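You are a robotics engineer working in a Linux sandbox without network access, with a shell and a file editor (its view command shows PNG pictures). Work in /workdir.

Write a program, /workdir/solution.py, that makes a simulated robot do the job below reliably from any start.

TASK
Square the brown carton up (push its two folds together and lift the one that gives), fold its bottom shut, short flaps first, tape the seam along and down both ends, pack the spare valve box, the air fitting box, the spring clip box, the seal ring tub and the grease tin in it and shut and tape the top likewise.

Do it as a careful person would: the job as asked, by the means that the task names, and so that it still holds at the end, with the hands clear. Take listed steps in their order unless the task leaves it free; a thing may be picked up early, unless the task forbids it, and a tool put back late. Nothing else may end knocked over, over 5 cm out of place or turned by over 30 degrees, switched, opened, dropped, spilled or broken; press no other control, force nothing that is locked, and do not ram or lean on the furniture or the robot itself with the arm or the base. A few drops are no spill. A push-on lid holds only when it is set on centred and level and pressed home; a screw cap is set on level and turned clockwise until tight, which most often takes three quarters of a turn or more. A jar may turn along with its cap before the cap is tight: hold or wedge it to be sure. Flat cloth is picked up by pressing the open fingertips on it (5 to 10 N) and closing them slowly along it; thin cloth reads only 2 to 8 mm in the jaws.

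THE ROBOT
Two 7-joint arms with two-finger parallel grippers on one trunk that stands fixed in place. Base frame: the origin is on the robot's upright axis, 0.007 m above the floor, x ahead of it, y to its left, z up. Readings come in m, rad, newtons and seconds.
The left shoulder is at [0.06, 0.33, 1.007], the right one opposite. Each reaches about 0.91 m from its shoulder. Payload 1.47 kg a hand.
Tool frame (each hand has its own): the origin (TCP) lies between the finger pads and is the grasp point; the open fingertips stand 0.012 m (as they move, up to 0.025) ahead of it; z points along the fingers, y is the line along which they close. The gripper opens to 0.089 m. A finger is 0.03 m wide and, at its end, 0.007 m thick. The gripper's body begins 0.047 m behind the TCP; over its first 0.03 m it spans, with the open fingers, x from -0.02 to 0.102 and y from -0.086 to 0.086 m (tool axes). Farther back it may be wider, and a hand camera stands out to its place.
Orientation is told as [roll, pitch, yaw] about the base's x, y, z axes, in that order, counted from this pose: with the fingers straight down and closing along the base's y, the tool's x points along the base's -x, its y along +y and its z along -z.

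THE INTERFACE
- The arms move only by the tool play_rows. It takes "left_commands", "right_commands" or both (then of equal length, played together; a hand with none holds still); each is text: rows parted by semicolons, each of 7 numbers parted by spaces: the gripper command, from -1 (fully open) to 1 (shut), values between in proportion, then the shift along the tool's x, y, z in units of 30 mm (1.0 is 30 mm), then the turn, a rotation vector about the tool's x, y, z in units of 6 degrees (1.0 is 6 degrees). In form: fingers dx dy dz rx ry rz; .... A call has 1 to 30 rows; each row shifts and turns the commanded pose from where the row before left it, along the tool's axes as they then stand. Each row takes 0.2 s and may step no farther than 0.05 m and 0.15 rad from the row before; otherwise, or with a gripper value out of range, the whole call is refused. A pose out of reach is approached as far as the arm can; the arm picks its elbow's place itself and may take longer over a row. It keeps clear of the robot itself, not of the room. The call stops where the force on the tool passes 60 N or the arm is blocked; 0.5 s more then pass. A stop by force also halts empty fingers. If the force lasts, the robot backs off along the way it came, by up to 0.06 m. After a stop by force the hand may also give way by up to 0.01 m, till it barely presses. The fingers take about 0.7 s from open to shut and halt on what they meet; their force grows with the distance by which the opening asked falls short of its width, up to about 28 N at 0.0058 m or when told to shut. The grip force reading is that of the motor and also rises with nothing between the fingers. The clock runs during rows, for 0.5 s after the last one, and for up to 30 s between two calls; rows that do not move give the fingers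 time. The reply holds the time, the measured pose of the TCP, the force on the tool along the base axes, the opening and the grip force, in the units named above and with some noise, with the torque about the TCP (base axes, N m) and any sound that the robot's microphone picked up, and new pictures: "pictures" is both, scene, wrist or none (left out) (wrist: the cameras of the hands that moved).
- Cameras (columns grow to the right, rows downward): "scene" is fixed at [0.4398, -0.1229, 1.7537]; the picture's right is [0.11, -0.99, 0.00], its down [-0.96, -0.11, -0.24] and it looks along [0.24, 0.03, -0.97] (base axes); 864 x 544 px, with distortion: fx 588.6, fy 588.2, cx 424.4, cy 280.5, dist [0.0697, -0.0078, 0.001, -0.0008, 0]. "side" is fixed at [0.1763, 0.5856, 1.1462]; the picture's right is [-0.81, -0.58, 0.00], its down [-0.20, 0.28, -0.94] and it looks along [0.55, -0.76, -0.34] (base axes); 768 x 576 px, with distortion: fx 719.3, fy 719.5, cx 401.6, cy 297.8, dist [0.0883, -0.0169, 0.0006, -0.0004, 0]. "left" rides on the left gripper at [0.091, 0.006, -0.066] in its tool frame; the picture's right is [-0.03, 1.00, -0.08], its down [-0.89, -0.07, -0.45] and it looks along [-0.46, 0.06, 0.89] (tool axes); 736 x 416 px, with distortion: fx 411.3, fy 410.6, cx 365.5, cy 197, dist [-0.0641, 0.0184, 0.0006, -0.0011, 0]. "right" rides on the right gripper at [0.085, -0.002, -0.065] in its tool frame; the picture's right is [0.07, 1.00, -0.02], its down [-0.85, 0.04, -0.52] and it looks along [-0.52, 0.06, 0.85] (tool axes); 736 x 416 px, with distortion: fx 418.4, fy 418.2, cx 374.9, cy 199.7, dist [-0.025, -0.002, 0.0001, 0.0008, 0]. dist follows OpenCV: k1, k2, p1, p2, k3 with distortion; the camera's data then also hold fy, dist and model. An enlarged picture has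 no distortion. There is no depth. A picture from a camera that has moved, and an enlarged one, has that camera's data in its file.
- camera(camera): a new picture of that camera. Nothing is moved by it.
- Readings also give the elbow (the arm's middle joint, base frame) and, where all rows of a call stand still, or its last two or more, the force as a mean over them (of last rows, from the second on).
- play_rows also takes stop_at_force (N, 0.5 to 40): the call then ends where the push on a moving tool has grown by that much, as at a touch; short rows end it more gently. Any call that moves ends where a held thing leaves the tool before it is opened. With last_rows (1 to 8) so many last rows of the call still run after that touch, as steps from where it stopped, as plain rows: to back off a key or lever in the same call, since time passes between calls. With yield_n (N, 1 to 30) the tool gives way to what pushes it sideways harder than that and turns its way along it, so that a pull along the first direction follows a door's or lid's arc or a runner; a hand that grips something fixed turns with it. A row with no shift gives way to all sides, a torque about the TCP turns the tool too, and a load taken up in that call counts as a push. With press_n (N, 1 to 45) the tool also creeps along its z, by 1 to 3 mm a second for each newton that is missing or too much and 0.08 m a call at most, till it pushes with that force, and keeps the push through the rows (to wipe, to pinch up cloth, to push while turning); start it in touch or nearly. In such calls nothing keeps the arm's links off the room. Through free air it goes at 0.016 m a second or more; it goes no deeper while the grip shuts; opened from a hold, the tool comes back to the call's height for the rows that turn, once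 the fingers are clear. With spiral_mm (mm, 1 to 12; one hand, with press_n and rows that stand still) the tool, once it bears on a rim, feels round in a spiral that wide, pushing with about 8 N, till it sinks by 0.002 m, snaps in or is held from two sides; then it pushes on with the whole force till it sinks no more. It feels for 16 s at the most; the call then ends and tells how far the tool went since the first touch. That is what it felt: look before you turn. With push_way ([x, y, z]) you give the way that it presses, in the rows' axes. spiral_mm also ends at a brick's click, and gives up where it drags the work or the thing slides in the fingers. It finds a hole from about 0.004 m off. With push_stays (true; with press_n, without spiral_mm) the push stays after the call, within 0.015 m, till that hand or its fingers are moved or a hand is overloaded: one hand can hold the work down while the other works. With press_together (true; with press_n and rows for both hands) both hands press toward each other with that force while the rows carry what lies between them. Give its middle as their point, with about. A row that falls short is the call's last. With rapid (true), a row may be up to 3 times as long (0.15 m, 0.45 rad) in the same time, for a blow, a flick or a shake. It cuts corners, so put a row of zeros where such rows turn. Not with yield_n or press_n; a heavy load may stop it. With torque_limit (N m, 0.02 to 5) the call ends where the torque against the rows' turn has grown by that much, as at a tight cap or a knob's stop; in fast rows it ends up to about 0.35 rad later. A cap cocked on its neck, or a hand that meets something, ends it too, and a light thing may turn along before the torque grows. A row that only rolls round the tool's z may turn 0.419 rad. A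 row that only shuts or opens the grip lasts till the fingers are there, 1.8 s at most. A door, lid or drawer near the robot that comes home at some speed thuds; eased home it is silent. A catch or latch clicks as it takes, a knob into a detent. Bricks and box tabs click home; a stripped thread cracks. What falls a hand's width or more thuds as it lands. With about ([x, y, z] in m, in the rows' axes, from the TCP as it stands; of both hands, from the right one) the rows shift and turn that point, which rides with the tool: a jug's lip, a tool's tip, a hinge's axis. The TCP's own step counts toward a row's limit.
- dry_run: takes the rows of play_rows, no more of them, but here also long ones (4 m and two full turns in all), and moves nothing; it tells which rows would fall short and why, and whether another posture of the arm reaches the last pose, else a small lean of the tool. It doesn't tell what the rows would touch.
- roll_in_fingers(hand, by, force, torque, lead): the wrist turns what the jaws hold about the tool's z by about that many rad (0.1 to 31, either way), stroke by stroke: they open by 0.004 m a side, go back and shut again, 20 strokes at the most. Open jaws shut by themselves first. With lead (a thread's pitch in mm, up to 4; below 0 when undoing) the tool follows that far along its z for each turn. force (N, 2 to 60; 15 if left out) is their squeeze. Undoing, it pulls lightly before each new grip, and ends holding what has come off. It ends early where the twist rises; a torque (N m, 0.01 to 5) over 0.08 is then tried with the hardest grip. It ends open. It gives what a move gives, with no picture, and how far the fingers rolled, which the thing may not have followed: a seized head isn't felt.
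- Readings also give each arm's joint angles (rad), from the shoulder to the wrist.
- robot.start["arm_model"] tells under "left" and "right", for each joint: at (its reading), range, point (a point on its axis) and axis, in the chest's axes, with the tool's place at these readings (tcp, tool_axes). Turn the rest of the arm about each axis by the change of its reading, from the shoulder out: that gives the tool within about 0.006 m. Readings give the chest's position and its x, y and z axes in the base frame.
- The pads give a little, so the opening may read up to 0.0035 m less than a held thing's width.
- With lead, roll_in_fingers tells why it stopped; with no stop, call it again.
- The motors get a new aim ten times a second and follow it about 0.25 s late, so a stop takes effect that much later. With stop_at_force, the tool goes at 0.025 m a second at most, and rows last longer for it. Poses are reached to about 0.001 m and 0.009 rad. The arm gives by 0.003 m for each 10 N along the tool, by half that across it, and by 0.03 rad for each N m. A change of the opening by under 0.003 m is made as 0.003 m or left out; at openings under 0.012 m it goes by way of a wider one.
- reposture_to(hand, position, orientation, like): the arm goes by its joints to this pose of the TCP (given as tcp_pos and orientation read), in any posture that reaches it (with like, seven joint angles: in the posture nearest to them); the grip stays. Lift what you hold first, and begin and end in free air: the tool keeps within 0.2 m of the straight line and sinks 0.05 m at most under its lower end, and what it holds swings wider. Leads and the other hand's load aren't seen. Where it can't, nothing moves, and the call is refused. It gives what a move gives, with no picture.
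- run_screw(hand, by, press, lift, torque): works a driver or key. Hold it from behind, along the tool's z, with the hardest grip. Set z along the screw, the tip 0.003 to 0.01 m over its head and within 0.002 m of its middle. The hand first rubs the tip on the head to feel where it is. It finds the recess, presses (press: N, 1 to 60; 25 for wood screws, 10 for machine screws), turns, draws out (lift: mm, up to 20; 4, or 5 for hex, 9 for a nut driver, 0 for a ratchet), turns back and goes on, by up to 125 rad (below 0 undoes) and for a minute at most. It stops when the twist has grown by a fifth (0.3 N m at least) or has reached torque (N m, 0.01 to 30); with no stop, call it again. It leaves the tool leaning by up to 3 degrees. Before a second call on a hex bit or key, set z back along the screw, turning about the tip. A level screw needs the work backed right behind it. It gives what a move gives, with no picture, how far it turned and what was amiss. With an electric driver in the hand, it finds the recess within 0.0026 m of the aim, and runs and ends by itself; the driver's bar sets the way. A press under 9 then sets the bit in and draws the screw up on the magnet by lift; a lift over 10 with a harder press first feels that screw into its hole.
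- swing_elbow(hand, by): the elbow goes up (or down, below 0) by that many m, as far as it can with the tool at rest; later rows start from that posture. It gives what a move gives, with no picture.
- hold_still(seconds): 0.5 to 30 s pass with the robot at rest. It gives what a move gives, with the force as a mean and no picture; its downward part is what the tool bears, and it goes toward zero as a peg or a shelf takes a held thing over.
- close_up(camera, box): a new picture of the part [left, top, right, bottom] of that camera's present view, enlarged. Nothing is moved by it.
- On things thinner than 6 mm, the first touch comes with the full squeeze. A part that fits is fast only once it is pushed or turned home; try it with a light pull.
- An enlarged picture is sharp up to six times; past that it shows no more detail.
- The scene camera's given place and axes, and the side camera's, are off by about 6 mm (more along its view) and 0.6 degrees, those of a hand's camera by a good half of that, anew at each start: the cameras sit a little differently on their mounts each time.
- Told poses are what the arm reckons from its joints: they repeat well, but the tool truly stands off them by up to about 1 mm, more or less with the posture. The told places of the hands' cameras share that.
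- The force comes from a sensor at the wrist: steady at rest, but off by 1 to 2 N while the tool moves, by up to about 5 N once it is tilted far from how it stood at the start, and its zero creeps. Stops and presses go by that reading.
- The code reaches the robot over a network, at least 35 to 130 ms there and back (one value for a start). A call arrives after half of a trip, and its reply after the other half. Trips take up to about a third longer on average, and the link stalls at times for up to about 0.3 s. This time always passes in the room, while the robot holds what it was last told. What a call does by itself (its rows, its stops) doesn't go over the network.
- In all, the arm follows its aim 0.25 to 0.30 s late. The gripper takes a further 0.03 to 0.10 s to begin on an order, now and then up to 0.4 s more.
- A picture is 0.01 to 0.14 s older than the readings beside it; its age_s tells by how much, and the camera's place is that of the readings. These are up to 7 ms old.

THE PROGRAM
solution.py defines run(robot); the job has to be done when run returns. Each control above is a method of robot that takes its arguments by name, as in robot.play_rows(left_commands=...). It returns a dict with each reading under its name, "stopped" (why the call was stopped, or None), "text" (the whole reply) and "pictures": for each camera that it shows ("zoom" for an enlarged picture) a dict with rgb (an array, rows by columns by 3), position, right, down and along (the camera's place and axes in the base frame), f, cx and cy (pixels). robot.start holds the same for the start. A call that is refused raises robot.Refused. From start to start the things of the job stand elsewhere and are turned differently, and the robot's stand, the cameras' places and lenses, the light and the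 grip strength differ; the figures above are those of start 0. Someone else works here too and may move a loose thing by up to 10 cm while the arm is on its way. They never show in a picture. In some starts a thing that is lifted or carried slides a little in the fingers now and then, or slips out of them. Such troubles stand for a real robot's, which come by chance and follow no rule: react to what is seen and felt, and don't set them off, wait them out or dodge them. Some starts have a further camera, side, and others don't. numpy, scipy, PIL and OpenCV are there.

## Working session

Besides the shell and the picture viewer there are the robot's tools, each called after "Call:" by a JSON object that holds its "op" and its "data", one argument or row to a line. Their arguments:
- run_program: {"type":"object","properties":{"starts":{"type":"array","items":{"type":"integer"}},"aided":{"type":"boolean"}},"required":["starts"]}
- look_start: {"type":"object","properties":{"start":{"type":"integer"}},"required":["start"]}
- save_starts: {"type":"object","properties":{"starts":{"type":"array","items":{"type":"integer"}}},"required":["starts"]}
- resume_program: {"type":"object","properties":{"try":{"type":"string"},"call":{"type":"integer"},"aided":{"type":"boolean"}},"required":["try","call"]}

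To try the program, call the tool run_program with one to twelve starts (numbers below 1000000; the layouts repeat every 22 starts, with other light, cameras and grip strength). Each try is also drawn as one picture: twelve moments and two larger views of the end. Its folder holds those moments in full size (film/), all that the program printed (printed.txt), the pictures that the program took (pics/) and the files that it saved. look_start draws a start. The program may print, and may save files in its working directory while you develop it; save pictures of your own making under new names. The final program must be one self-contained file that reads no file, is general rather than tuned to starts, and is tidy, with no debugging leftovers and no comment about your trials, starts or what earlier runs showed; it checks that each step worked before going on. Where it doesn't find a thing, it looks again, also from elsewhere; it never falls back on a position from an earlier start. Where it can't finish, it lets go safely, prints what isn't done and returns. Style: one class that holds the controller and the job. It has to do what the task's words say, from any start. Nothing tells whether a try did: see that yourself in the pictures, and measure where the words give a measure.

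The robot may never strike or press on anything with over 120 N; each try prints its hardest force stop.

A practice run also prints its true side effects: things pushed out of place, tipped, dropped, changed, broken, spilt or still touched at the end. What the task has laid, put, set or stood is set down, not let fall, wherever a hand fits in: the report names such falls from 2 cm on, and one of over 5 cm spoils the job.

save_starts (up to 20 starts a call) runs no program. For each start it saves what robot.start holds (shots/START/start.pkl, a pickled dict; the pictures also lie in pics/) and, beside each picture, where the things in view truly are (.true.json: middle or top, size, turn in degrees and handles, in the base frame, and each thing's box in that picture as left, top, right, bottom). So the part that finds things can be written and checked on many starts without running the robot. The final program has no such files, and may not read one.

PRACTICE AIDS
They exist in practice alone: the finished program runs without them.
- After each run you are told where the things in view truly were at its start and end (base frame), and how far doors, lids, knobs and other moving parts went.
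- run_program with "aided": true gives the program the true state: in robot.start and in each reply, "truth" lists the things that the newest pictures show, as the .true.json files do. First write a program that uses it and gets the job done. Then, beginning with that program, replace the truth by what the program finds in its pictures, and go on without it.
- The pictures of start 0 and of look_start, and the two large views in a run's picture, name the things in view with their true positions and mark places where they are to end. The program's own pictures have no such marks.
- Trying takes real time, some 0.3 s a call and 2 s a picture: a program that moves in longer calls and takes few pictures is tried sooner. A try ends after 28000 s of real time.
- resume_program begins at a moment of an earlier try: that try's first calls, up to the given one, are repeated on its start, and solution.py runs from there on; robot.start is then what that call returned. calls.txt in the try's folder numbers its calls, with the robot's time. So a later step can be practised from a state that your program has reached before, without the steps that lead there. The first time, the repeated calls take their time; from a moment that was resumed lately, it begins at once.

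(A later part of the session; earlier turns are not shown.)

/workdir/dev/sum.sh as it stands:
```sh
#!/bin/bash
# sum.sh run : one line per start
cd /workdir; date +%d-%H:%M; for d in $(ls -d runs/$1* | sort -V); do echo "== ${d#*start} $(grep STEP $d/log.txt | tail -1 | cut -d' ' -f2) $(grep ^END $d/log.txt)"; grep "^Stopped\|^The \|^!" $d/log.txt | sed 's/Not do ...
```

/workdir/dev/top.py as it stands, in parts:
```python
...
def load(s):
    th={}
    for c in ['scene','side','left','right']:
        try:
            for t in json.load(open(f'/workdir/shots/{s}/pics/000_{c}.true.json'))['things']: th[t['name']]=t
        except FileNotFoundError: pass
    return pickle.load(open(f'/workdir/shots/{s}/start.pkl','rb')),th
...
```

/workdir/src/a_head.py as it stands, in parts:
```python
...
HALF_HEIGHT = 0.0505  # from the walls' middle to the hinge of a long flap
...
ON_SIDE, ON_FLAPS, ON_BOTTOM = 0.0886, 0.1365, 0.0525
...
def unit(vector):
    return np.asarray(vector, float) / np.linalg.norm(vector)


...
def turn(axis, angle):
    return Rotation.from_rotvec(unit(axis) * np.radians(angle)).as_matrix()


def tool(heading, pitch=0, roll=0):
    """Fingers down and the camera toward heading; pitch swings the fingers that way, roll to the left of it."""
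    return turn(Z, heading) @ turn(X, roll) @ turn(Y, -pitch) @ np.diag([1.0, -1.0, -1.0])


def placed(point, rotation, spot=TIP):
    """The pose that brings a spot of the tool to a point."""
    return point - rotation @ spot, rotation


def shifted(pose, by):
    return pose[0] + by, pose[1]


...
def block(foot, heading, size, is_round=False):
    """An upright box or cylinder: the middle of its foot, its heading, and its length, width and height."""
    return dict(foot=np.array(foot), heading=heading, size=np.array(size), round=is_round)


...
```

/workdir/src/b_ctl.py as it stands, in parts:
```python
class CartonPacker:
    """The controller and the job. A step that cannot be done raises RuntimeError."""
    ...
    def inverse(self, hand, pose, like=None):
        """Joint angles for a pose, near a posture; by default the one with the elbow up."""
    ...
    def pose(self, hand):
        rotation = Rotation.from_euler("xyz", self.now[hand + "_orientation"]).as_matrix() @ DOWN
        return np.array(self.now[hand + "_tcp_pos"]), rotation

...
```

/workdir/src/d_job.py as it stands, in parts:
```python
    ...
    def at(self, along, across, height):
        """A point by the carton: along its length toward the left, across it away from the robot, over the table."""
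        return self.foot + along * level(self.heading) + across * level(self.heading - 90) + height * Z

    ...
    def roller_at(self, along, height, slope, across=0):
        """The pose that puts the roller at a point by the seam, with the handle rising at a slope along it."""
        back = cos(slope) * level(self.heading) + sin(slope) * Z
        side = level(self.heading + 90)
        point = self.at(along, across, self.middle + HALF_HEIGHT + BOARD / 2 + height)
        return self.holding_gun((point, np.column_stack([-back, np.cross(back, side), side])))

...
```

Call:
{"op": "run_program", "data": {
  "starts": [225,247,269,291,243,265,237,259]
}}

```text
start 225: the program ran to its end; ended at 852 s after 448 calls; force stops 0; side effects: none; picture: runs/077_start225/film.png
truly, at the start (base frame, m): brown carton middle [0.663, -0.175, 0.756], turned -91.0 degrees; spare valve box middle [0.772, 0.034, 0.773], turned -79.0 degrees; brown carton inside top [0.619, -0.174, 0.842], turned -91.0 degrees; air fitting box middle [0.633, 0.183, 0.771], turned 152.0 degrees; spring clip box middle [0.743, 0.247, 0.769], turned 14.0 degrees; seal ring tub middle [0.865, 0.065, 0.774], turned -72.0 degrees; grease tin middle [0.669, 0.041, 0.771], turned 139.0 degrees; brown carton back bottom flap middle [0.565, -0.343, 0.765], turned to 0.0 degrees (shut 90.0, open 0.0); brown carton front bottom flap middle [0.569, -0.173, 0.756], turned to 0.0 degrees (shut 90.0, open 0.0); brown carton left bottom flap middle [0.574, -0.138, 0.762], turned to 0.0 degrees (shut 90.0, open 0.0); brown carton right bottom flap middle [0.568, -0.378, 0.759], turned to -0.0 degrees (shut 90.0, open 0.0); brown carton back wall middle [0.659, -0.345, 0.765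], turned to 178.0 degrees (shut 90.0, open 0.0); brown carton left wall middle [0.664, -0.14, 0.762], turned to 2.0 degrees (shut 90.0, open 0.0); brown carton right wall middle [0.658, -0.38, 0.759], turned to 2.0 degrees (shut 90.0, open 0.0)
truly, at the end (base frame, m): brown carton middle [0.745, 0.014, 0.806], turned -37.0 degrees; spare valve box middle [0.608, -0.069, 0.78], turned -37.0 degrees; brown carton inside top [0.693, -0.056, 0.762], turned -37.0 degrees; air fitting box middle [0.766, -0.071, 0.778], turned 175.0 degrees; spring clip box middle [0.694, -0.132, 0.776], turned -34.0 degrees; seal ring tub middle [0.689, -0.043, 0.778], turned -44.0 degrees; grease tin middle [0.641, 0.0, 0.778], turned 96.0 degrees
truly, parts that move: brown carton back bottom flap turns from 90 (shut) to 0 (open) degrees: 0 at the start, 0 to 90.3 on the way, 90 at the end; brown carton front bottom flap turns from 90 (shut) to 0 (open) degrees: 0 at the start, -0.1 to 90.3 on the way, 90 at the end; brown carton left bottom flap turns from 90 (shut) to 0 (open) degrees: 0 at the start, 0 to 99 on the way, 89.7 at the end; brown carton right bottom flap turns from 90 (shut) to 0 (open) degrees: -0 at the start, -0 to 96.5 on the way, 89.7 at the end; brown carton back wall turns from 90 (shut) to 0 (open) degrees: 178 at the start, 45 to 178 on the way, 89.3 at the end; brown carton left wall turns from 90 (shut) to 0 (open) degrees: 2 at the start, 2 to 103.6 on the way, 90.7 at the end; brown carton right wall turns from 90 (shut) to 0 (open) degrees: 2 at the start, 2 to 135 on the way, 90.7 at the end; brown carton right top flap turns from 90 (shut) to 0 (open) degrees: -0 at the start, -0 to 96.8 on the way, 90 at the end

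start 247: the program ran to its end; ended at 850 s after 449 calls; force stops 0; side effects: none; picture: runs/077_start247/film.png
truly, at the start (base frame, m): brown carton middle [0.663, -0.175, 0.756], turned -91.0 degrees; spare valve box middle [0.772, 0.034, 0.773], turned -79.0 degrees; brown carton inside top [0.619, -0.174, 0.842], turned -91.0 degrees; air fitting box middle [0.633, 0.183, 0.771], turned 152.0 degrees; spring clip box middle [0.743, 0.247, 0.769], turned 14.0 degrees; seal ring tub middle [0.865, 0.065, 0.774], turned -72.0 degrees; grease tin middle [0.669, 0.041, 0.771], turned 139.0 degrees; brown carton back bottom flap middle [0.565, -0.343, 0.765], turned to 0.0 degrees (shut 90.0, open 0.0); brown carton front bottom flap middle [0.569, -0.173, 0.756], turned to 0.0 degrees (shut 90.0, open 0.0); brown carton left bottom flap middle [0.574, -0.138, 0.762], turned to 0.0 degrees (shut 90.0, open 0.0); brown carton right bottom flap middle [0.568, -0.378, 0.759], turned to -0.0 degrees (shut 90.0, open 0.0); brown carton back wall middle [0.659, -0.345, 0.765], turned to 178.0 degrees (shut 90.0, open 0.0); brown carton left wall middle [0.664, -0.14, 0.762], turned to 2.0 degrees (shut 90.0, open 0.0)
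truly, at the end (base frame, m): brown carton middle [0.741, 0.019, 0.806], turned -38.0 degrees; spare valve box middle [0.603, -0.062, 0.78], turned -38.0 degrees; brown carton inside top [0.688, -0.05, 0.762], turned -38.0 degrees; air fitting box middle [0.76, -0.067, 0.778], turned 176.0 degrees; spring clip box middle [0.691, -0.127, 0.776], turned -34.0 degrees; seal ring tub middle [0.684, -0.039, 0.778], turned -51.0 degrees; grease tin middle [0.64, 0.005, 0.778], turned 95.0 degrees
truly, parts that move: brown carton back bottom flap turns from 90 (shut) to 0 (open) degrees: 0 at the start, 0 to 90.3 on the way, 90 at the end; brown carton front bottom flap turns from 90 (shut) to 0 (open) degrees: 0 at the start, -0.2 to 90.3 on the way, 90 at the end; brown carton left bottom flap turns from 90 (shut) to 0 (open) degrees: 0 at the start, 0 to 97.5 on the way, 89.7 at the end; brown carton right bottom flap turns from 90 (shut) to 0 (open) degrees: -0 at the start, -0 to 95.8 on the way, 89.7 at the end; brown carton back wall turns from 90 (shut) to 0 (open) degrees: 178 at the start, 45.1 to 178 on the way, 90 at the end; brown carton left wall turns from 90 (shut) to 0 (open) degrees: 2 at the start, 2 to 109.2 on the way, 90 at the end; brown carton right wall turns from 90 (shut) to 0 (open) degrees: 2 at the start, 2 to 134.9 on the way, 90 at the end; brown carton right top flap turns from 90 (shut) to 0 (open) degrees: -0 at the start, -0 to 96.2 on the way, 90 at the end

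start 269: the program ran to its end; ended at 867 s after 455 calls; force stops 0; side effects: none; picture: runs/077_start269/film.png
truly, at the start (base frame, m): brown carton middle [0.663, -0.175, 0.756], turned -91.0 degrees; spare valve box middle [0.772, 0.034, 0.773], turned -79.0 degrees; brown carton inside top [0.619, -0.174, 0.842], turned -91.0 degrees; air fitting box middle [0.633, 0.183, 0.771], turned 152.0 degrees; spring clip box middle [0.743, 0.247, 0.769], turned 14.0 degrees; seal ring tub middle [0.865, 0.065, 0.774], turned -72.0 degrees; grease tin middle [0.669, 0.041, 0.771], turned 139.0 degrees; brown carton front bottom flap middle [0.569, -0.173, 0.756], turned to 0.0 degrees (shut 90.0, open 0.0); brown carton left bottom flap middle [0.574, -0.138, 0.762], turned to 0.0 degrees (shut 90.0, open 0.0); brown carton back bottom flap middle [0.565, -0.343, 0.765], turned to 0.0 degrees (shut 90.0, open 0.0); brown carton right bottom flap middle [0.568, -0.378, 0.759], turned to -0.0 degrees (shut 90.0, open 0.0); brown carton left wall middle [0.664, -0.14, 0.762], turned to 2.0 degrees (shut 90.0, open 0.0); brown carton back wall middle [0.659, -0.345, 0.765], turned to 178.0 degrees (shut 90.0, open 0.0)
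truly, at the end (base frame, m): brown carton middle [0.742, 0.017, 0.806], turned -37.0 degrees; spare valve box middle [0.605, -0.066, 0.78], turned -37.0 degrees; brown carton inside top [0.689, -0.052, 0.762], turned -37.0 degrees; air fitting box middle [0.763, -0.069, 0.778], turned 175.0 degrees; spring clip box middle [0.69, -0.128, 0.776], turned -34.0 degrees; seal ring tub middle [0.686, -0.04, 0.778], turned -49.0 degrees; grease tin middle [0.641, 0.003, 0.778], turned 127.0 degrees
truly, parts that move: brown carton front bottom flap turns from 90 (shut) to 0 (open) degrees: 0 at the start, -0.1 to 90.3 on the way, 90 at the end; brown carton left bottom flap turns from 90 (shut) to 0 (open) degrees: 0 at the start, 0 to 97.9 on the way, 89.7 at the end; brown carton back bottom flap turns from 90 (shut) to 0 (open) degrees: 0 at the start, 0 to 90.3 on the way, 90 at the end; brown carton right bottom flap turns from 90 (shut) to 0 (open) degrees: -0 at the start, -0 to 95.4 on the way, 89.7 at the end; brown carton left wall turns from 90 (shut) to 0 (open) degrees: 2 at the start, 2 to 135 on the way, 90 at the end; brown carton back wall turns from 90 (shut) to 0 (open) degrees: 178 at the start, 45 to 178 on the way, 90 at the end; brown carton right wall turns from 90 (shut) to 0 (open) degrees: 2 at the start, 2 to 93.3 on the way, 90 at the end; brown carton right top flap turns from 90 (shut) to 0 (open) degrees: -0 at the start, -0 to 96.2 on the way, 90 at the end

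start 291: the program ran to its end; ended at 908 s after 478 calls; force stops 0; side effects: none; picture: runs/077_start291/film.png
truly, at the start (base frame, m): brown carton middle [0.663, -0.175, 0.756], turned -91.0 degrees; spare valve box middle [0.772, 0.034, 0.773], turned -79.0 degrees; brown carton inside top [0.619, -0.174, 0.842], turned -91.0 degrees; air fitting box middle [0.633, 0.183, 0.771], turned 152.0 degrees; spring clip box middle [0.743, 0.247, 0.769], turned 14.0 degrees; seal ring tub middle [0.865, 0.065, 0.774], turned -72.0 degrees; grease tin middle [0.669, 0.041, 0.771], turned 139.0 degrees; brown carton front bottom flap middle [0.569, -0.173, 0.756], turned to 0.0 degrees (shut 90.0, open 0.0); brown carton left bottom flap middle [0.574, -0.138, 0.762], turned to 0.0 degrees (shut 90.0, open 0.0); brown carton back bottom flap middle [0.565, -0.343, 0.765], turned to 0.0 degrees (shut 90.0, open 0.0); brown carton right bottom flap middle [0.568, -0.378, 0.759], turned to -0.0 degrees (shut 90.0, open 0.0); brown carton left wall middle [0.664, -0.14, 0.762], turned to 2.0 degrees (shut 90.0, open 0.0); brown carton back wall middle [0.659, -0.345, 0.765], turned to 178.0 degrees (shut 90.0, open 0.0); brown carton right wall middle [0.658, -0.38, 0.759], turned to 2.0 degrees (shut 90.0, open 0.0)
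truly, at the end (base frame, m): brown carton middle [0.738, 0.019, 0.806], turned -37.0 degrees; air fitting box middle [0.76, -0.067, 0.778], turned 176.0 degrees
truly, parts that move: brown carton front bottom flap turns from 90 (shut) to 0 (open) degrees: 0 at the start, -0.2 to 90.3 on the way, 90 at the end; brown carton left bottom flap turns from 90 (shut) to 0 (open) degrees: 0 at the start, 0 to 99.2 on the way, 89.7 at the end; brown carton back bottom flap turns from 90 (shut) to 0 (open) degrees: 0 at the start, -0.8 to 90.3 on the way, 90 at the end; brown carton right bottom flap turns from 90 (shut) to 0 (open) degrees: -0 at the start, -0 to 97 on the way, 89.7 at the end; brown carton left wall turns from 90 (shut) to 0 (open) degrees: 2 at the start, 2 to 103 on the way, 90.5 at the end; brown carton back wall turns from 90 (shut) to 0 (open) degrees: 178 at the start, 45.4 to 178 on the way, 89.5 at the end; brown carton right wall turns from 90 (shut) to 0 (open) degrees: 2 at the start, 2 to 134.6 on the way, 90.5 at the end; brown carton right top flap turns from 90 (shut) to 0 (open) degrees: -0 at the start, -0 to 96.6 on the way, 90 at the end

start 243: the program ran to its end; ended at 1035 s after 565 calls; force stops 0; side effects: none; picture: runs/077_start243/film.png
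truly, at the start (base frame, m): brown carton middle [0.677, -0.207, 0.77], turned -86.0 degrees; spare valve box middle [0.874, 0.18, 0.786], turned -32.0 degrees; brown carton inside top [0.632, -0.21, 0.857], turned -86.0 degrees; air fitting box middle [0.596, 0.119, 0.784], turned 115.0 degrees; spring clip box middle [0.73, 0.128, 0.783], turned -167.0 degrees; seal ring tub middle [0.687, 0.294, 0.789], turned 78.0 degrees; grease tin middle [0.593, 0.012, 0.785], turned 86.0 degrees; brown carton left bottom flap middle [0.585, -0.178, 0.777], turned to 0.0 degrees (shut 90.0, open 0.0); brown carton front bottom flap middle [0.583, -0.213, 0.77], turned to -0.0 degrees (shut 90.0, open 0.0); brown carton left wall middle [0.674, -0.172, 0.777], turned to 2.0 degrees (shut 90.0, open 0.0)
truly, at the end (base frame, m): brown carton middle [0.711, 0.021, 0.821], turned -33.0 degrees
truly, parts that move: brown carton left bottom flap turns from 90 (shut) to 0 (open) degrees: 0 at the start, 0 to 97.9 on the way, 89.7 at the end; brown carton front bottom flap turns from 90 (shut) to 0 (open) degrees: -0 at the start, -0.2 to 90.3 on the way, 90 at the end; brown carton left wall turns from 90 (shut) to 0 (open) degrees: 2 at the start, 2 to 134.9 on the way, 90.5 at the end; brown carton right bottom flap turns from 90 (shut) to 0 (open) degrees: -0 at the start, -0 to 96 on the way, 89.7 at the end; brown carton back bottom flap turns from 90 (shut) to 0 (open) degrees: 0 at the start, 0 to 90.3 on the way, 90 at the end; brown carton back wall turns from 90 (shut) to 0 (open) degrees: 178 at the start, 45.1 to 178 on the way, 89.5 at the end; brown carton right wall turns from 90 (shut) to 0 (open) degrees: 2 at the start, 2 to 109.8 on the way, 90.5 at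 the end; brown carton right top flap turns from 90 (shut) to 0 (open) degrees: -0 at the start, -0 to 95.6 on the way, 90 at the end

start 265: the program ran to its end; ended at 896 s after 480 calls; force stops 0; side effects: none; picture: runs/077_start265/film.png
truly, at the start (base frame, m): brown carton middle [0.677, -0.207, 0.77], turned -86.0 degrees; spare valve box middle [0.874, 0.18, 0.786], turned -32.0 degrees; brown carton inside top [0.632, -0.21, 0.857], turned -86.0 degrees; air fitting box middle [0.596, 0.119, 0.784], turned 115.0 degrees; spring clip box middle [0.73, 0.128, 0.783], turned -167.0 degrees; seal ring tub middle [0.687, 0.294, 0.789], turned 78.0 degrees; grease tin middle [0.593, 0.012, 0.785], turned 86.0 degrees; brown carton left bottom flap middle [0.585, -0.178, 0.777], turned to 0.0 degrees (shut 90.0, open 0.0); brown carton front bottom flap middle [0.583, -0.213, 0.77], turned to -0.0 degrees (shut 90.0, open 0.0); brown carton left wall middle [0.674, -0.172, 0.777], turned to 2.0 degrees (shut 90.0, open 0.0); brown carton back bottom flap middle [0.595, -0.383, 0.78], turned to 0.0 degrees (shut 90.0, open 0.0)
truly, at the end (base frame, m): brown carton middle [0.718, 0.019, 0.821], turned -33.0 degrees; spare valve box middle [0.594, -0.08, 0.793], turned -33.0 degrees; brown carton inside top [0.671, -0.054, 0.776], turned -33.0 degrees; air fitting box middle [0.753, -0.069, 0.792], turned -179.0 degrees; spring clip box middle [0.685, -0.135, 0.79], turned 151.0 degrees; seal ring tub middle [0.671, -0.047, 0.793], turned 95.0 degrees; grease tin middle [0.623, -0.007, 0.792], turned 51.0 degrees
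truly, parts that move: brown carton left bottom flap turns from 90 (shut) to 0 (open) degrees: 0 at the start, -0.1 to 98.7 on the way, 89.7 at the end; brown carton front bottom flap turns from 90 (shut) to 0 (open) degrees: -0 at the start, -0 to 90.3 on the way, 90 at the end; brown carton left wall turns from 90 (shut) to 0 (open) degrees: 2 at the start, 2 to 109.8 on the way, 90.2 at the end; brown carton back bottom flap turns from 90 (shut) to 0 (open) degrees: 0 at the start, 0 to 90.3 on the way, 90 at the end; brown carton right bottom flap turns from 90 (shut) to 0 (open) degrees: -0 at the start, -0 to 96 on the way, 89.7 at the end; brown carton right wall turns from 90 (shut) to 0 (open) degrees: 2 at the start, 2 to 135 on the way, 90.2 at the end; brown carton back wall turns from 90 (shut) to 0 (open) degrees: 178 at the start, 45 to 178 on the way, 89.8 at the end; brown carton right top flap turns from 90 (shut) to 0 (open) degrees: -0 at the start, -0 to 96.8 on the way, 90 at the end

start 237: the program ran to its end; ended at 1237 s after 666 calls; force stops 0; side effects: none; picture: runs/077_start237/film.png
truly, at the start (base frame, m): brown carton middle [0.634, -0.149, 0.754], turned -82.0 degrees; spare valve box middle [0.877, 0.168, 0.771], turned 166.0 degrees; brown carton inside top [0.59, -0.155, 0.841], turned -82.0 degrees; air fitting box middle [0.695, 0.201, 0.769], turned 160.0 degrees; spring clip box middle [0.766, 0.058, 0.767], turned -122.0 degrees; seal ring tub middle [0.581, 0.172, 0.773], turned -144.0 degrees; grease tin middle [0.591, 0.039, 0.768], turned 158.0 degrees; brown carton left bottom flap middle [0.54, -0.127, 0.761], turned to 0.0 degrees (shut 90.0, open 0.0); brown carton front bottom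 flap middle [0.541, -0.162, 0.754], turned to 0.0 degrees (shut 90.0, open 0.0); brown carton back bottom flap middle [0.564, -0.33, 0.764], turned to 0.0 degrees (shut 90.0, open 0.0); brown carton left wall middle [0.629, -0.115, 0.761], turned to 2.0 degrees (shut 90.0, open 0.0); brown carton right bottom flap middle [0.572, -0.365, 0.757], turned to -0.0 degrees (shut 90.0, open 0.0); brown carton back wall middle [0.657, -0.318, 0.764], turned to 178.0 degrees (shut 90.0, open 0.0); brown carton left top flap middle [0.718, -0.103, 0.761], turned to 0.0 degrees (shut 90.0, open 0.0); brown carton right wall middle [0.661, -0.353, 0.757], turned to 2.0 degrees (shut 90.0, open 0.0); brown carton front top flap middle [0.727, -0.137, 0.754], turned to 0.0 degrees (shut 90.0, open 0.0)
truly, at the end (base frame, m): brown carton middle [0.71, 0.021, 0.804], turned -33.0 degrees; air fitting box middle [0.738, -0.064, 0.776], turned 179.0 degrees; seal ring tub middle [0.658, -0.04, 0.776], turned -113.0 degrees; grease tin middle [0.612, 0.002, 0.775], turned 121.0 degrees
truly, parts that move: brown carton left bottom flap turns from 90 (shut) to 0 (open) degrees: 0 at the start, 0 to 98.5 on the way, 89.7 at the end; brown carton front bottom flap turns from 90 (shut) to 0 (open) degrees: 0 at the start, 0 to 90.3 on the way, 90 at the end; brown carton back bottom flap turns from 90 (shut) to 0 (open) degrees: 0 at the start, 0 to 90.3 on the way, 90 at the end; brown carton left wall turns from 90 (shut) to 0 (open) degrees: 2 at the start, 2 to 109.7 on the way, 90 at the end; brown carton right bottom flap turns from 90 (shut) to 0 (open) degrees: -0 at the start, -0 to 96.3 on the way, 89.7 at the end; brown carton back wall turns from 90 (shut) to 0 (open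) degrees: 178 at the start, 45 to 178 on the way, 90 at the end; brown carton left top flap turns from 90 (shut) to 0 (open) degrees: 0 at the start, 0 to 97.4 on the way, 90 at the end; brown carton right wall turns from 90 (shut) to 0 (open) degrees: 2 at the start, 2 to 135 on the way, 90 at the end

start 259: the program ran to its end; ended at 1014 s after 549 calls; force stops 0; side effects: none; picture: runs/077_start259/film.png
truly, at the start (base frame, m): brown carton middle [0.634, -0.149, 0.754], turned -82.0 degrees; spare valve box middle [0.877, 0.168, 0.771], turned 166.0 degrees; brown carton inside top [0.59, -0.155, 0.841], turned -82.0 degrees; air fitting box middle [0.695, 0.201, 0.769], turned 160.0 degrees; spring clip box middle [0.766, 0.058, 0.767], turned -122.0 degrees; seal ring tub middle [0.581, 0.172, 0.773], turned -144.0 degrees; grease tin middle [0.591, 0.039, 0.768], turned 158.0 degrees; brown carton left bottom flap middle [0.54, -0.127, 0.761], turned to 0.0 degrees (shut 90.0, open 0.0); brown carton front bottom flap middle [0.541, -0.162, 0.754], turned to 0.0 degrees (shut 90.0, open 0.0); brown carton back bottom flap middle [0.564, -0.33, 0.764], turned to 0.0 degrees (shut 90.0, open 0.0); brown carton left wall middle [0.629, -0.115, 0.761], turned to 2.0 degrees (shut 90.0, open 0.0); brown carton right bottom flap middle [0.572, -0.365, 0.757], turned to -0.0 degrees (shut 90.0, open 0.0); brown carton back wall middle [0.657, -0.318, 0.764], turned to 178.0 degrees (shut 90.0, open 0.0); brown carton right wall middle [0.661, -0.353, 0.757], turned to 2.0 degrees (shut 90.0, open 0.0); brown carton left top flap middle [0.718, -0.103, 0.761], turned to 0.0 degrees (shut 90.0, open 0.0); brown carton front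 top flap middle [0.727, -0.137, 0.754], turned to 0.0 degrees (shut 90.0, open 0.0)
truly, at the end (base frame, m): brown carton middle [0.718, 0.022, 0.804], turned -32.0 degrees
truly, parts that move: brown carton left bottom flap turns from 90 (shut) to 0 (open) degrees: 0 at the start, 0 to 97.9 on the way, 89.7 at the end; brown carton front bottom flap turns from 90 (shut) to 0 (open) degrees: 0 at the start, -0.1 to 90.3 on the way, 90 at the end; brown carton back bottom flap turns from 90 (shut) to 0 (open) degrees: 0 at the start, 0 to 90.3 on the way, 90 at the end; brown carton left wall turns from 90 (shut) to 0 (open) degrees: 2 at the start, 2 to 104 on the way, 90.5 at the end; brown carton right bottom flap turns from 90 (shut) to 0 (open) degrees: -0 at the start, -0.1 to 95.7 on the way, 89.7 at the end; brown carton back wall turns from 90 (shut) to 0 (open) degrees: 178 at the start, 45 to 178 on the way, 89.5 at the end; brown carton right wall turns from 90 (shut) to 0 (open) degrees: 2 at the start, 2 to 135 on the way, 90.5 at the end; brown carton left top flap turns from 90 (shut) to 0 (open) degrees: 0 at the start, 0 to 99.4 on the way, 90 at the end
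```

```bash
cd /workdir && cp -r src v/src_077; dev/sum.sh 077; grep -h "leant\|passed its" runs/077*/trace.txt | sed 's/ q\[[^]]*\]//' | cut -c1-200; grep -c "leant" runs/077*/trace.txt | tr '\n' ' '; grep "tape False" runs/077*/log.txt | cut -c1-100; cat runs/077*/reach.txt | awk '{k=$1" "$2" "$3; if(!(k in m)||$4>m[k]) m[k]=$4} END{for(k in m) print m[k],k}' | sort -rn | head -24
```

```text
05-04:03
== 225 9 END 448 t 852
== 237 9 END 666 t 1237
! 204 what the right hand held has slipped out take_gun:1571<tape_seam:1775
! 226 the tape gun's handle has slid to the fingertips lay_strip:1735<tape_seam:1776
! 253 what the right hand held has slipped out travel:544<lay_strip:1726<tape_seam:1776
! 449 what the left hand held has slipped out pick:1177<put_aside:1116<rearrange:1090
== 243 9 END 565 t 1035
! 426 what the right hand held has slipped out travel:544<lay_strip:1726<tape_seam:1776
== 247 9 END 449 t 850
== 259 9 END 549 t 1014
! 345 what the left hand held has slipped out pick:1177<pack_item:1809<pack:1796
! 383 the fingers do not get round the seal ring tub pick:1175<pack_item:1809<pack:1796
== 265 9 END 480 t 896
== 269 9 END 455 t 867
! 51 the fingers do not get round the grease tin pick:1175<put_aside:1116<rearrange:1090
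== 291 9 END 478 t 908
! 315 an item was not felt between the fingers grip:1194<pick:1176<pack_item:1809
342 651 set_down:1206<put_in:1846<pack_item:1810 l p[742 -66 803] F[-1.4 -0.2 -0.6] o50.0/7 the left wrist leant on something, up to 24 N
343 652 fingers:532<set_down:1210<put_in:1846 l p[742 -67 803] F[-1.6 -0.1 0.9] o58.0/0 the left wrist leant on something, up to 26 N
344 654 put_in:1852<pack_item:1810<pack:1796 l p[738 -63 834] F[-1.8 -0.5 0.5] o58.0/0 the left wrist leant on something, up to 22 N
541 1007 set_down:1206<put_in:1846<pack_item:1810 l p[720 -62 798] F[0.1 -0.5 -2.5] o49.2/7 the left wrist leant on something, up to 20 N
542 1008 fingers:532<set_down:1210<put_in:1846 l p[720 -62 799] F[0.0 -0.4 0.0] o57.1/0 the left wrist leant on something, up to 22 N
543 1010 put_in:1852<pack_item:1810<pack:1796 l p[716 -59 831] F[0.0 -0.7 -0.4] o57.1/0 the left wrist leant on something, up to 19 N
198 374 roll:1721<lay_strip:1752<tape_seam:1776 l p[705 -18 970] F[-7.1 4.4 24.2] o0.0/22 r p[476 105 1103] F[1.4 -4.9 -5.2] o21.9/28 q[-0.7 -0.6 1.4 2.3 0.1 -0.1 2.7] the left forearm leant on someth
199 375 roll_on_wall:1693<lay_strip:1753<tape_seam:1776 l p[705 -18 970] F[-6.4 5.4 25.1] o0.0/22 r p[468 112 1078] F[-0.1 -0.2 -4.2] o21.9/28 q[-0.7 -0.7 1.5 2.3 0.1 -0.1 2.8] the left forearm leant 
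341 648 set_down:1206<put_in:1846<pack_item:1810 l p[742 -66 803] F[0.8 -0.2 -1.2] o50.1/7 the left wrist leant on something, up to 18 N
342 649 fingers:532<set_down:1210<put_in:1846 l p[743 -65 803] F[1.0 -0.4 0.4] o57.6/0 the left wrist leant on something, up to 18 N
343 651 put_in:1852<pack_item:1810<pack:1796 l p[739 -63 836] F[0.9 -0.2 0.3] o57.6/0 the left wrist leant on something, up to 16 N
375 701 set_down:1206<put_in:1846<pack_item:1810 l p[728 -66 813] F[-0.8 -0.1 -0.4] o46.8/7 the left wrist leant on something, up to 17 N
376 702 fingers:532<set_down:1210<put_in:1846 l p[727 -66 813] F[-0.7 -0.2 0.2] o55.2/0 the left wrist leant on something, up to 18 N
377 703 put_in:1852<pack_item:1810<pack:1796 l p[724 -63 848] F[-0.6 0.1 -0.1] o55.2/0 the left wrist leant on something, up to 18 N
209 392 roll:1721<lay_strip:1752<tape_seam:1776 l p[710 -22 970] F[-8.9 4.3 20.7] o0.0/21 r p[486 100 1098] F[5.0 -6.9 -6.9] o21.8/28 q[-0.7 -0.6 1.5 2.2 0.4 -0.1 2.5] the left forearm leant on someth
210 393 roll_on_wall:1693<lay_strip:1753<tape_seam:1776 l p[711 -22 970] F[-7.8 5.1 21.9] o0.0/22 r p[477 111 1076] F[1.4 -0.6 -4.8] o21.8/28 q[-0.8 -0.7 1.6 2.3 0.4 -0.1 2.5] the left forearm leant o
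351 664 set_down:1206<put_in:1846<pack_item:1810 l p[742 -66 802] F[-1.4 0.2 -1.3] o49.6/7 the left wrist leant on something, up to 20 N
352 665 fingers:532<set_down:1210<put_in:1846 l p[741 -66 802] F[-1.5 0.1 -0.2] o57.3/0 the left wrist leant on something, up to 21 N
353 667 put_in:1852<pack_item:1810<pack:1796 l p[738 -64 834] F[-1.1 0.3 -0.5] o57.3/0 the left wrist leant on something, up to 20 N
374 710 set_down:1206<put_in:1846<pack_item:1810 l p[739 -65 801] F[0.9 0.0 -1.4] o49.9/8 the left wrist leant on something, up to 21 N
375 711 fingers:532<set_down:1210<put_in:1846 l p[740 -65 802] F[0.8 -0.2 -0.2] o57.6/0 the left wrist leant on something, up to 21 N
376 712 put_in:1852<pack_item:1810<pack:1796 l p[736 -61 834] F[1.0 0.0 -0.3] o57.6/0 the left wrist leant on something, up to 19 N
runs/077_start225/trace.txt:3 runs/077_start237/trace.txt:3 runs/077_start243/trace.txt:0 runs/077_start247/trace.txt:5 runs/077_start259/trace.txt:0 runs/077_start265/trace.txt:3 runs/077_start269/trace.txt:5 runs/077_start291/trace.txt:3 13 put_in:1855<pack_item:1810 left 0.0525
13 put_in:1845<pack_item:1810 left 0.0525
9 put_in:1852<pack_item:1810 left 0.0525
7 set_down:1206<put_in:1846 left 0.0525
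6 tip_over:1371<stand_upright:1426 right 0.0886
6 tip_over:1371<stand_upright:1426 right 0.0525
6 tip_over:1371<stand_bottom_up:1419 right 0.1365
6 open_sleeve:1299<square_up:1241 left 0.0886
5 set_down:1210<put_in:1846 left 0.0525
5 drag:582<drag_gun:1629 right 0.1365
3 turn_askew:1393<stand_bottom_up:1420 right 0.1365
3 open_sleeve:1297<square_up:1241 left 0.0886
1 put_gun_back:1687<tape_seam:1777 right 0.1365
1 put_gun_back:1687<tape_seam:1777 right 0.0525
1 open_sleeve:1301<square_up:1241 left 0.0886
1 leave_handle:1602<put_gun_back:1688 right 0.1365
1 leave_handle:1602<put_gun_back:1688 right 0.0525
1 lay_strip:1733<tape_seam:1776 right 0.1365
0 turn_askew:1386<stand_bottom_up:1420 right 0.1365
-0 put_gun_back:1686<tape_seam:1777 right 0.1365
-0 let_go:1909<persist:1892 right 0.1365
-0 leave_handle:1603<put_gun_back:1688 right 0.1365
-0 leave_handle:1603<put_gun_back:1688 right 0.0525
-0 fold_short_flaps:1477<fold_shut:1457 right 0.1365
```

```bash
cd /workdir; grep -l slot dev/*.py; grep "forearm leant" runs/0[67]*/trace.txt | cut -c1-60; grep "forearm leant" runs/077*/trace.txt | sed 's/.*tape_seam:[0-9]*//' ; grep -h "roll:[0-9]*<lay_strip:1752" runs/077_start{225,291,243,265}/trace.txt | sed 's/.*tape_seam:[0-9]*//'; python3 - <<'E'
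import sys,pickle,glob,numpy as np
exec(''.join(open(f).read() for f in sorted(glob.glob('/workdir/src/[a-d]_*.py'))))
class R: pass
r=R(); r.start=pickle.load(open('/workdir/shots/0/start.pkl','rb')); c=CartonPacker(r)
a=c.arms['left']; P=np.vstack([a['points'],a['tcp']]); print(np.round(P,3)); print(np.round(np.linalg.norm(np.diff(P,axis=0),axis=1),3))
E
grep -n "def at" -A6 src/*.py | head -12
```

```text
dev/t30.py
runs/060_start155/trace.txt:463 857 lay_strip:1585<tape_seam
runs/077_start247/trace.txt:198 374 roll:1721<lay_strip:1752
runs/077_start247/trace.txt:199 375 roll_on_wall:1693<lay_st
runs/077_start269/trace.txt:209 392 roll:1721<lay_strip:1752
runs/077_start269/trace.txt:210 393 roll_on_wall:1693<lay_st
 l p[705 -18 970] F[-7.1 4.4 24.2] o0.0/22 q[0.3 0.8 0.1 1.0 0.6 1.1 1.7] r p[476 105 1103] F[1.4 -4.9 -5.2] o21.9/28 q[-0.7 -0.6 1.4 2.3 0.1 -0.1 2.7] the left forearm leant on something, up to 6 N
 l p[705 -18 970] F[-6.4 5.4 25.1] o0.0/22 q[0.3 0.8 0.1 1.0 0.6 1.1 1.7] r p[468 112 1078] F[-0.1 -0.2 -4.2] o21.9/28 q[-0.7 -0.7 1.5 2.3 0.1 -0.1 2.8] the left forearm leant on something, up to 6 N
 l p[710 -22 970] F[-8.9 4.3 20.7] o0.0/21 q[0.3 0.8 0.1 1.0 0.6 1.2 1.7] r p[486 100 1098] F[5.0 -6.9 -6.9] o21.8/28 q[-0.7 -0.6 1.5 2.2 0.4 -0.1 2.5] the left forearm leant on something, up to 8 N
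 l p[711 -22 970] F[-7.8 5.1 21.9] o0.0/22 q[0.3 0.8 0.1 1.0 0.6 1.2 1.7] r p[477 111 1076] F[1.4 -0.6 -4.8] o21.8/28 q[-0.8 -0.7 1.6 2.3 0.4 -0.1 2.5] the left forearm leant on something, up to 8 N
 l p[717 -20 970] F[-4.7 2.5 23.9] o0.0/20 q[0.2 0.8 0.1 1.0 0.8 1.1 1.6] r p[479 93 1105] F[0.7 0.3 -4.4] o22.0/26 q[-0.6 -0.6 1.3 2.2 -0.2 0.1 2.9] 
 l p[711 -27 886] F[-5.9 1.9 22.5] o0.0/20 q[0.4 0.9 -0.1 1.0 0.6 1.1 1.7] r p[479 106 1018] F[0.6 -0.1 -4.5] o22.0/26 q[2.3 0.8 -1.5 2.3 0.3 -0.1 2.7] 
 l p[708 -17 970] F[-9.3 5.8 23.0] o0.0/22 q[0.3 0.8 0.1 1.0 0.6 1.2 1.7] r p[474 102 1104] F[0.2 -1.2 -3.6] o22.1/28 q[-0.6 -0.6 1.4 2.2 -0.1 0.1 3.0] 
 l p[701 -18 886] F[-10.1 6.2 22.8] o0.0/22 q[0.4 0.9 -0.1 1.1 0.6 1.1 1.6] r p[471 114 1019] F[0.3 -0.2 -3.6] o22.1/28 q[2.3 0.8 -1.5 2.2 0.3 0.0 2.8] 
 l p[686 -25 986] F[-7.5 4.5 23.0] o0.0/22 q[0.3 0.8 0.1 1.0 0.5 1.2 1.8] r p[440 76 1117] F[-0.1 -0.7 -4.6] o22.1/28 q[-0.4 -0.6 1.3 2.3 0.9 -0.1 1.9] 
 l p[677 -20 902] F[-11.3 6.2 27.5] o0.0/23 q[0.3 0.8 0.1 1.2 0.5 1.0 1.7] r p[433 87 1034] F[0.2 -2.3 -4.6] o22.1/28 q[0.1 0.4 1.2 2.3 1.2 -1.0 1.2] 
 l p[691 -29 985] F[-6.0 3.8 22.6] o0.0/20 q[0.3 0.8 0.1 1.0 0.5 1.2 1.8] r p[449 78 1116] F[0.0 -0.8 -4.3] o22.0/26 q[-0.4 -0.6 1.3 2.3 0.8 -0.1 2.0] 
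 l p[686 -23 901] F[-6.7 3.5 23.9] o0.0/20 q[0.4 0.8 0.0 1.2 0.6 1.0 1.7] r p[444 89 1036] F[-0.1 -0.1 -4.6] o22.0/26 q[-0.7 -0.5 1.7 2.4 0.6 -0.4 2.2] 
[[0.06  0.33  1.007]
 [0.06  0.33  1.007]
 [0.041 0.477 1.26 ]
 [0.082 0.45  1.278]
 [0.36  0.248 1.349]
 [0.36  0.248 1.349]
 [0.418 0.198 1.252]
 [0.418 0.198 1.102]]
[0.    0.293 0.053 0.351 0.    0.123 0.15 ]
src/d_job.py:284:    def at(self, along, across, height):
src/d_job.py-285-        """A point by the carton: along its length toward the left, across it away from the robot, over the table."""
src/d_job.py-286-        return self.foot + along * level(self.heading) + across * level(self.heading - 90) + height * Z
src/d_job.py-287-
src/d_job.py-288-    def square_up(self):
src/d_job.py-289-        for _ in range(9):
src/d_job.py-290-            angle = self.look_at_sleeve()
--
src/d_job.py:299:    def at_folds(self, angle, force, across=(0, 0)):
src/d_job.py-300-        """The poses in which the hands push on the sleeve's two folds with a force, while it is open by an angle."""
src/d_job.py-301-        edge, give, climb = np.array([-0.015, 0, 0.0215]), force / STIFFNESS, np.interp(angle, [55, 90], [0, 0.06])
src/d_job.py-302-        left = self.at(HALF_LENGTH + 0.002 - give - climb * cos(angle), across[0], 0.001 + climb * sin(angle))
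```

```bash
cd /workdir && cat > dev/r10.py <<'E'
import sys,pickle,glob,numpy as np
exec(''.join(open(f).read() for f in sorted(glob.glob('/workdir/src/[a-d]_*.py'))))
class R: pass
r=R(); r.start=pickle.load(open('/workdir/shots/0/start.pkl','rb')); c=CartonPacker(r)
def pts(hand,joints):
    arm=c.arms[hand]; turns = Rotation.from_rotvec(arm["axes"] * (joints - arm["at"])[:, None]).as_matrix()
    rotation, shift = np.eye(3), np.zeros(3); P=np.empty((7,3))
    for i in range(7):
        P[i]=rotation @ arm["points"][i] + shift; rotation = rotation @ turns[i]; shift = P[i] - rotation @ arm["points"][i]
    return P
def over(hand,pose):
    along = pose[1][:, 2]; wrist = pose[0] - 0.247 * along - c.arms[hand]["points"][0]
    return 1000*(np.linalg.norm(wrist - 0.076 * unit(wrist - along * (wrist @ along))) - 0.632)
def segd(a,b,Q):
    t=np.clip((Q-a)@(b-a)/((b-a)@(b-a)),0,1); d=np.linalg.norm(a+t[:,None]*(b-a)-Q,axis=1); return d.min(),t[d.argmin()]
if __name__=='__main__':
  for spot,h in (([.615,-.097,.765],150),([.645,-.054,.765],150),([.645,-.054,.765],146),([.662,-.05,.768],147),([.662,-.05,.768],143),([.69,-.05,.754],146),([.69,-.05,.754],142),([.69,-.05,.754],138)):
    c.table=spot[2]; c.foot=np.array(spot); c.heading=h; c.middle=ON_FLAPS; out=[]
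    for hd,p,ac in ((90,30,.025),(90,37,.025),(90,44,.025),(75,37,.025),(60,37,.025),(75,44,.035),(60,44,.035),(60,50,.045)):
        pin=placed(c.at(0, ac, c.middle + HALF_HEIGHT), tool(hd, -p))
        try: P=pts('left',c.inverse('left',pin,[.3,.8,.1,1,.6,1.1,1.7]))
        except RuntimeError: out.append('   x/%3.0f'%over('left',shifted(pin,.025*Z))); continue
        ds=[]
        for al,he,sl in ((.144,.0115,40),(.135,-.012,39),(.135,-.053,39),(.135,-.053,50),(.165,-.05,45)):
            pos,rot=c.roller_at(al,he,sl); G=rot@c.gun_in_hand[1].T; o=pos-G@c.gun_in_hand[0]
            Q=o+np.array([(x,.033,0) for x in np.linspace(-.295,-.15,8)])@G.T
            ds.append(segd(P[3],P[4],Q))
        out.append('%4.0f/%3.0f'%(1e3*min(ds)[0],over('left',shifted(pin,.025*Z))))
    print(spot,h,' | '.join(out),np.argmin([d[0] for d in ds]),'%.2f'%min(ds)[1])
E
python3 dev/r10.py; grep "forearm leant" runs/060_start155/trace.txt | cut -c1-300; grep "table 0\|carton" runs/060_start155/log.txt | sed -n '1p;$p' | cut -c1-90; cat dev/t30.py | head -50
```

```text
[0.615, -0.097, 0.765] 150  114/-47 |  127/-63 |  139/-78 |  141/-23 |  146/ 21 |  162/-29 |  163/ 21 |    x/ 23 2 0.13
[0.645, -0.054, 0.765] 150   91/-36 |  105/-51 |  118/-64 |  117/ -9 |    x/ 35 |  138/-13 |    x/ 38 |    x/ 42 0 0.24
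[0.645, -0.054, 0.765] 146   67/-35 |   81/-49 |   94/-62 |   93/ -8 |    x/ 37 |  115/-11 |    x/ 40 |    x/ 45 0 0.26
[0.662, -0.05, 0.768] 147   67/-20 |   82/-34 |   96/-47 |   95/  7 |    x/ 52 |  114/  5 |    x/ 55 |    x/ 60 4 0.24
[0.662, -0.05, 0.768] 143   43/-19 |   58/-33 |   72/-46 |   71/  9 |    x/ 53 |   91/  7 |    x/ 58 |    x/ 63 4 0.26
[0.69, -0.05, 0.754] 146   58/  1 |   72/-12 |   87/-24 |    x/ 30 |    x/ 74 |    x/ 28 |    x/ 79 |    x/ 85 0 0.39
[0.69, -0.05, 0.754] 142   35/  3 |   49/-10 |   64/-22 |    x/ 32 |    x/ 76 |    x/ 30 |    x/ 81 |    x/ 88 0 0.41
[0.69, -0.05, 0.754] 138   16/  4 |   27/ -9 |   42/-21 |    x/ 33 |    x/ 77 |    x/ 33 |    x/ 84 |    x/ 90 0 0.43
463 857 lay_strip:1585<tape_seam:1599 l p[665 146 992] F[0.8 0.1 -1.4] o0.0/21 q[-2.5 -0.6 2.3 1.4 1.0 1.5 1.3] r p[448 38 1140] F[-1.6 0.0 -5.3] o22.1/28 q[-0.8 0.4 2.1 2.1 1.6 -0.8 0.7] the left forearm leant on something, up to 10 N
  46 table 0.7689 [ 0.6612 -0.05    0.7689] [(6, 0.518), (-84, -0.412)]
  475 carton 1.1 moved [0.3 -1.5] 0.3 share 0.93
"""heights at which set_down ended, relative to the previous pose (0.055 above the slot)"""
import glob,re,sys
for d in sorted(sum([glob.glob('runs/%s_*'%r) for r in sys.argv[1:]],[])):
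    out=[];prev=None;L=open(d+'/trace.txt').read().split('\n')
    for i,l in enumerate(L):
        m=re.search(r' l p\[(\S+) (\S+) (\S+)\]',l)
        if m and 'set_down' in l and 'put_in' in l and 'fingers' not in l: out.append('%d%s'%(int(m.group(3))-prev+55,'' if 'TOUCH' in l else '?'))
        if m: prev=int(m.group(3))
    print(d[5:],*out,end=' ; ')
```

```bash
cd /workdir && cat > dev/r11.py <<'E'
exec(open('/workdir/dev/r10.py').read().split("if __name__")[0])
cases=(([.615,-.097,.765],150),([.645,-.054,.765],146),([.662,-.05,.768],143),([.706,-.056,.754],145),([.69,-.05,.754],142),([.69,-.05,.754],139))
for hd,p,ac,al0 in ((90,44,.025,0),(90,44,.035,.02),(80,44,.035,.02),(90,52,.04,0),(80,52,.04,0),(80,52,.04,.02),(75,52,.045,.025),(80,58,.05,.02)):
    out=[]
    for spot,h in cases:
        c.table=spot[2]; c.foot=np.array(spot); c.heading=h; c.middle=ON_FLAPS
        pin=placed(c.at(al0, ac, c.middle + HALF_HEIGHT), tool(hd, -p))
        try: q=c.inverse('left',pin,[.3,.8,.1,1,.6,1.1,1.7]); P=pts('left',q)
        except RuntimeError: out.append('   x/%3.0f'%over('left',shifted(pin,.025*Z))); continue
        ds=[]
        for al,he,sl in ((.144,.0115,40),(.135,-.012,39),(.135,-.053,39),(.135,-.053,50),(.165,-.05,45)):
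            pos,rot=c.roller_at(al,he,sl); G=rot@c.gun_in_hand[1].T; o=pos-G@c.gun_in_hand[0]
            Q=o+np.array([(x,.033,0) for x in np.linspace(-.295,-.15,8)])@G.T
            ds.append(segd(P[3],P[4],Q))
        B=pin[0]+np.array([(x,y,-.047) for x in np.linspace(0,.102,18) for y in (-.025,0,.025)]+[(x,y,-.047) for x in (0,.02) for y in (-.06,.06)])@pin[1].T
        box=block(c.foot,h,(.248,.178,c.middle+HALF_HEIGHT+.002)); L=(B-c.foot)@turn(Z,h); side=np.abs(L[:,1])-.089; up=L[:,2]-box['size'][2]
        room=np.where((side>0)&(up>0),np.hypot(side,up),np.maximum(side,up)).min()
        out.append('%4.0f/%3.0f/%2.0f'%(1e3*min(ds)[0],over('left',shifted(pin,.025*Z)),1e3*room))
    print(hd,p,ac,al0,' | '.join(out),np.round(q,1))
E
python3 dev/r11.py; grep -n POSTURE_PIN src/*.py
```

```text
90 44 0.025 0  139/-78/ 8 |   94/-62/ 4 |   72/-46/ 2 |   83/ -7/ 3 |   64/-22/ 0 |   48/-21/-1 [0.2 0.8 0.2 1.1 0.7 1.1 1.6]
90 44 0.035 0.02  145/-95/15 |  102/-77/11 |   81/-60/ 9 |   92/-22/10 |   73/-36/ 8 |   56/-34/ 4 [0.2 0.7 0.2 1.2 0.7 1.1 1.5]
80 44 0.035 0.02  158/-65/23 |  113/-46/20 |   92/-28/18 |  100/ 11/19 |   85/ -4/17 |   69/ -2/14 [0.2 0.9 0.2 0.9 0.7 1.3 1.5]
90 52 0.04 0  163/-90/13 |  119/-70/ 9 |   98/-52/ 6 |  106/-13/ 8 |   91/-27/ 5 |   73/-26/ 2 [0.1 0.8 0.2 1.1 0.8 1.1 1.5]
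80 52 0.04 0  177/-55/21 |  131/-34/18 |  108/-16/15 |    x/ 24 |   97/  9/14 |   80/ 11/12 [0.1 1.1 0.2 0.7 0.7 1.4 1.5]
80 52 0.04 0.02  178/-73/21 |  133/-52/18 |  114/-33/15 |  119/  6/17 |  103/ -8/14 |   86/ -6/12 [0.1 0.9 0.2 0.9 0.7 1.3 1.4]
75 52 0.045 0.025  186/-58/27 |  141/-35/25 |  120/-16/23 |    x/ 23 |  108/  9/23 |   92/ 12/20 [0.1 1.1 0.2 0.7 0.7 1.5 1.4]
80 58 0.05 0.02  196/-77/20 |  152/-52/19 |  131/-33/19 |  137/  6/19 |  120/ -7/19 |  103/ -4/17 [0.  1.  0.3 0.9 0.8 1.3 1.4]
src/a_head.py:26:POSTURE_PIN = [0.19, 0.87, 1.08, 1.91, -1.95, 1.31, 0.54]
src/d_job.py:372:        self.travel("left", shifted(pin, 0.11 * Z - 0.09 * away), POSTURE_PIN)
```

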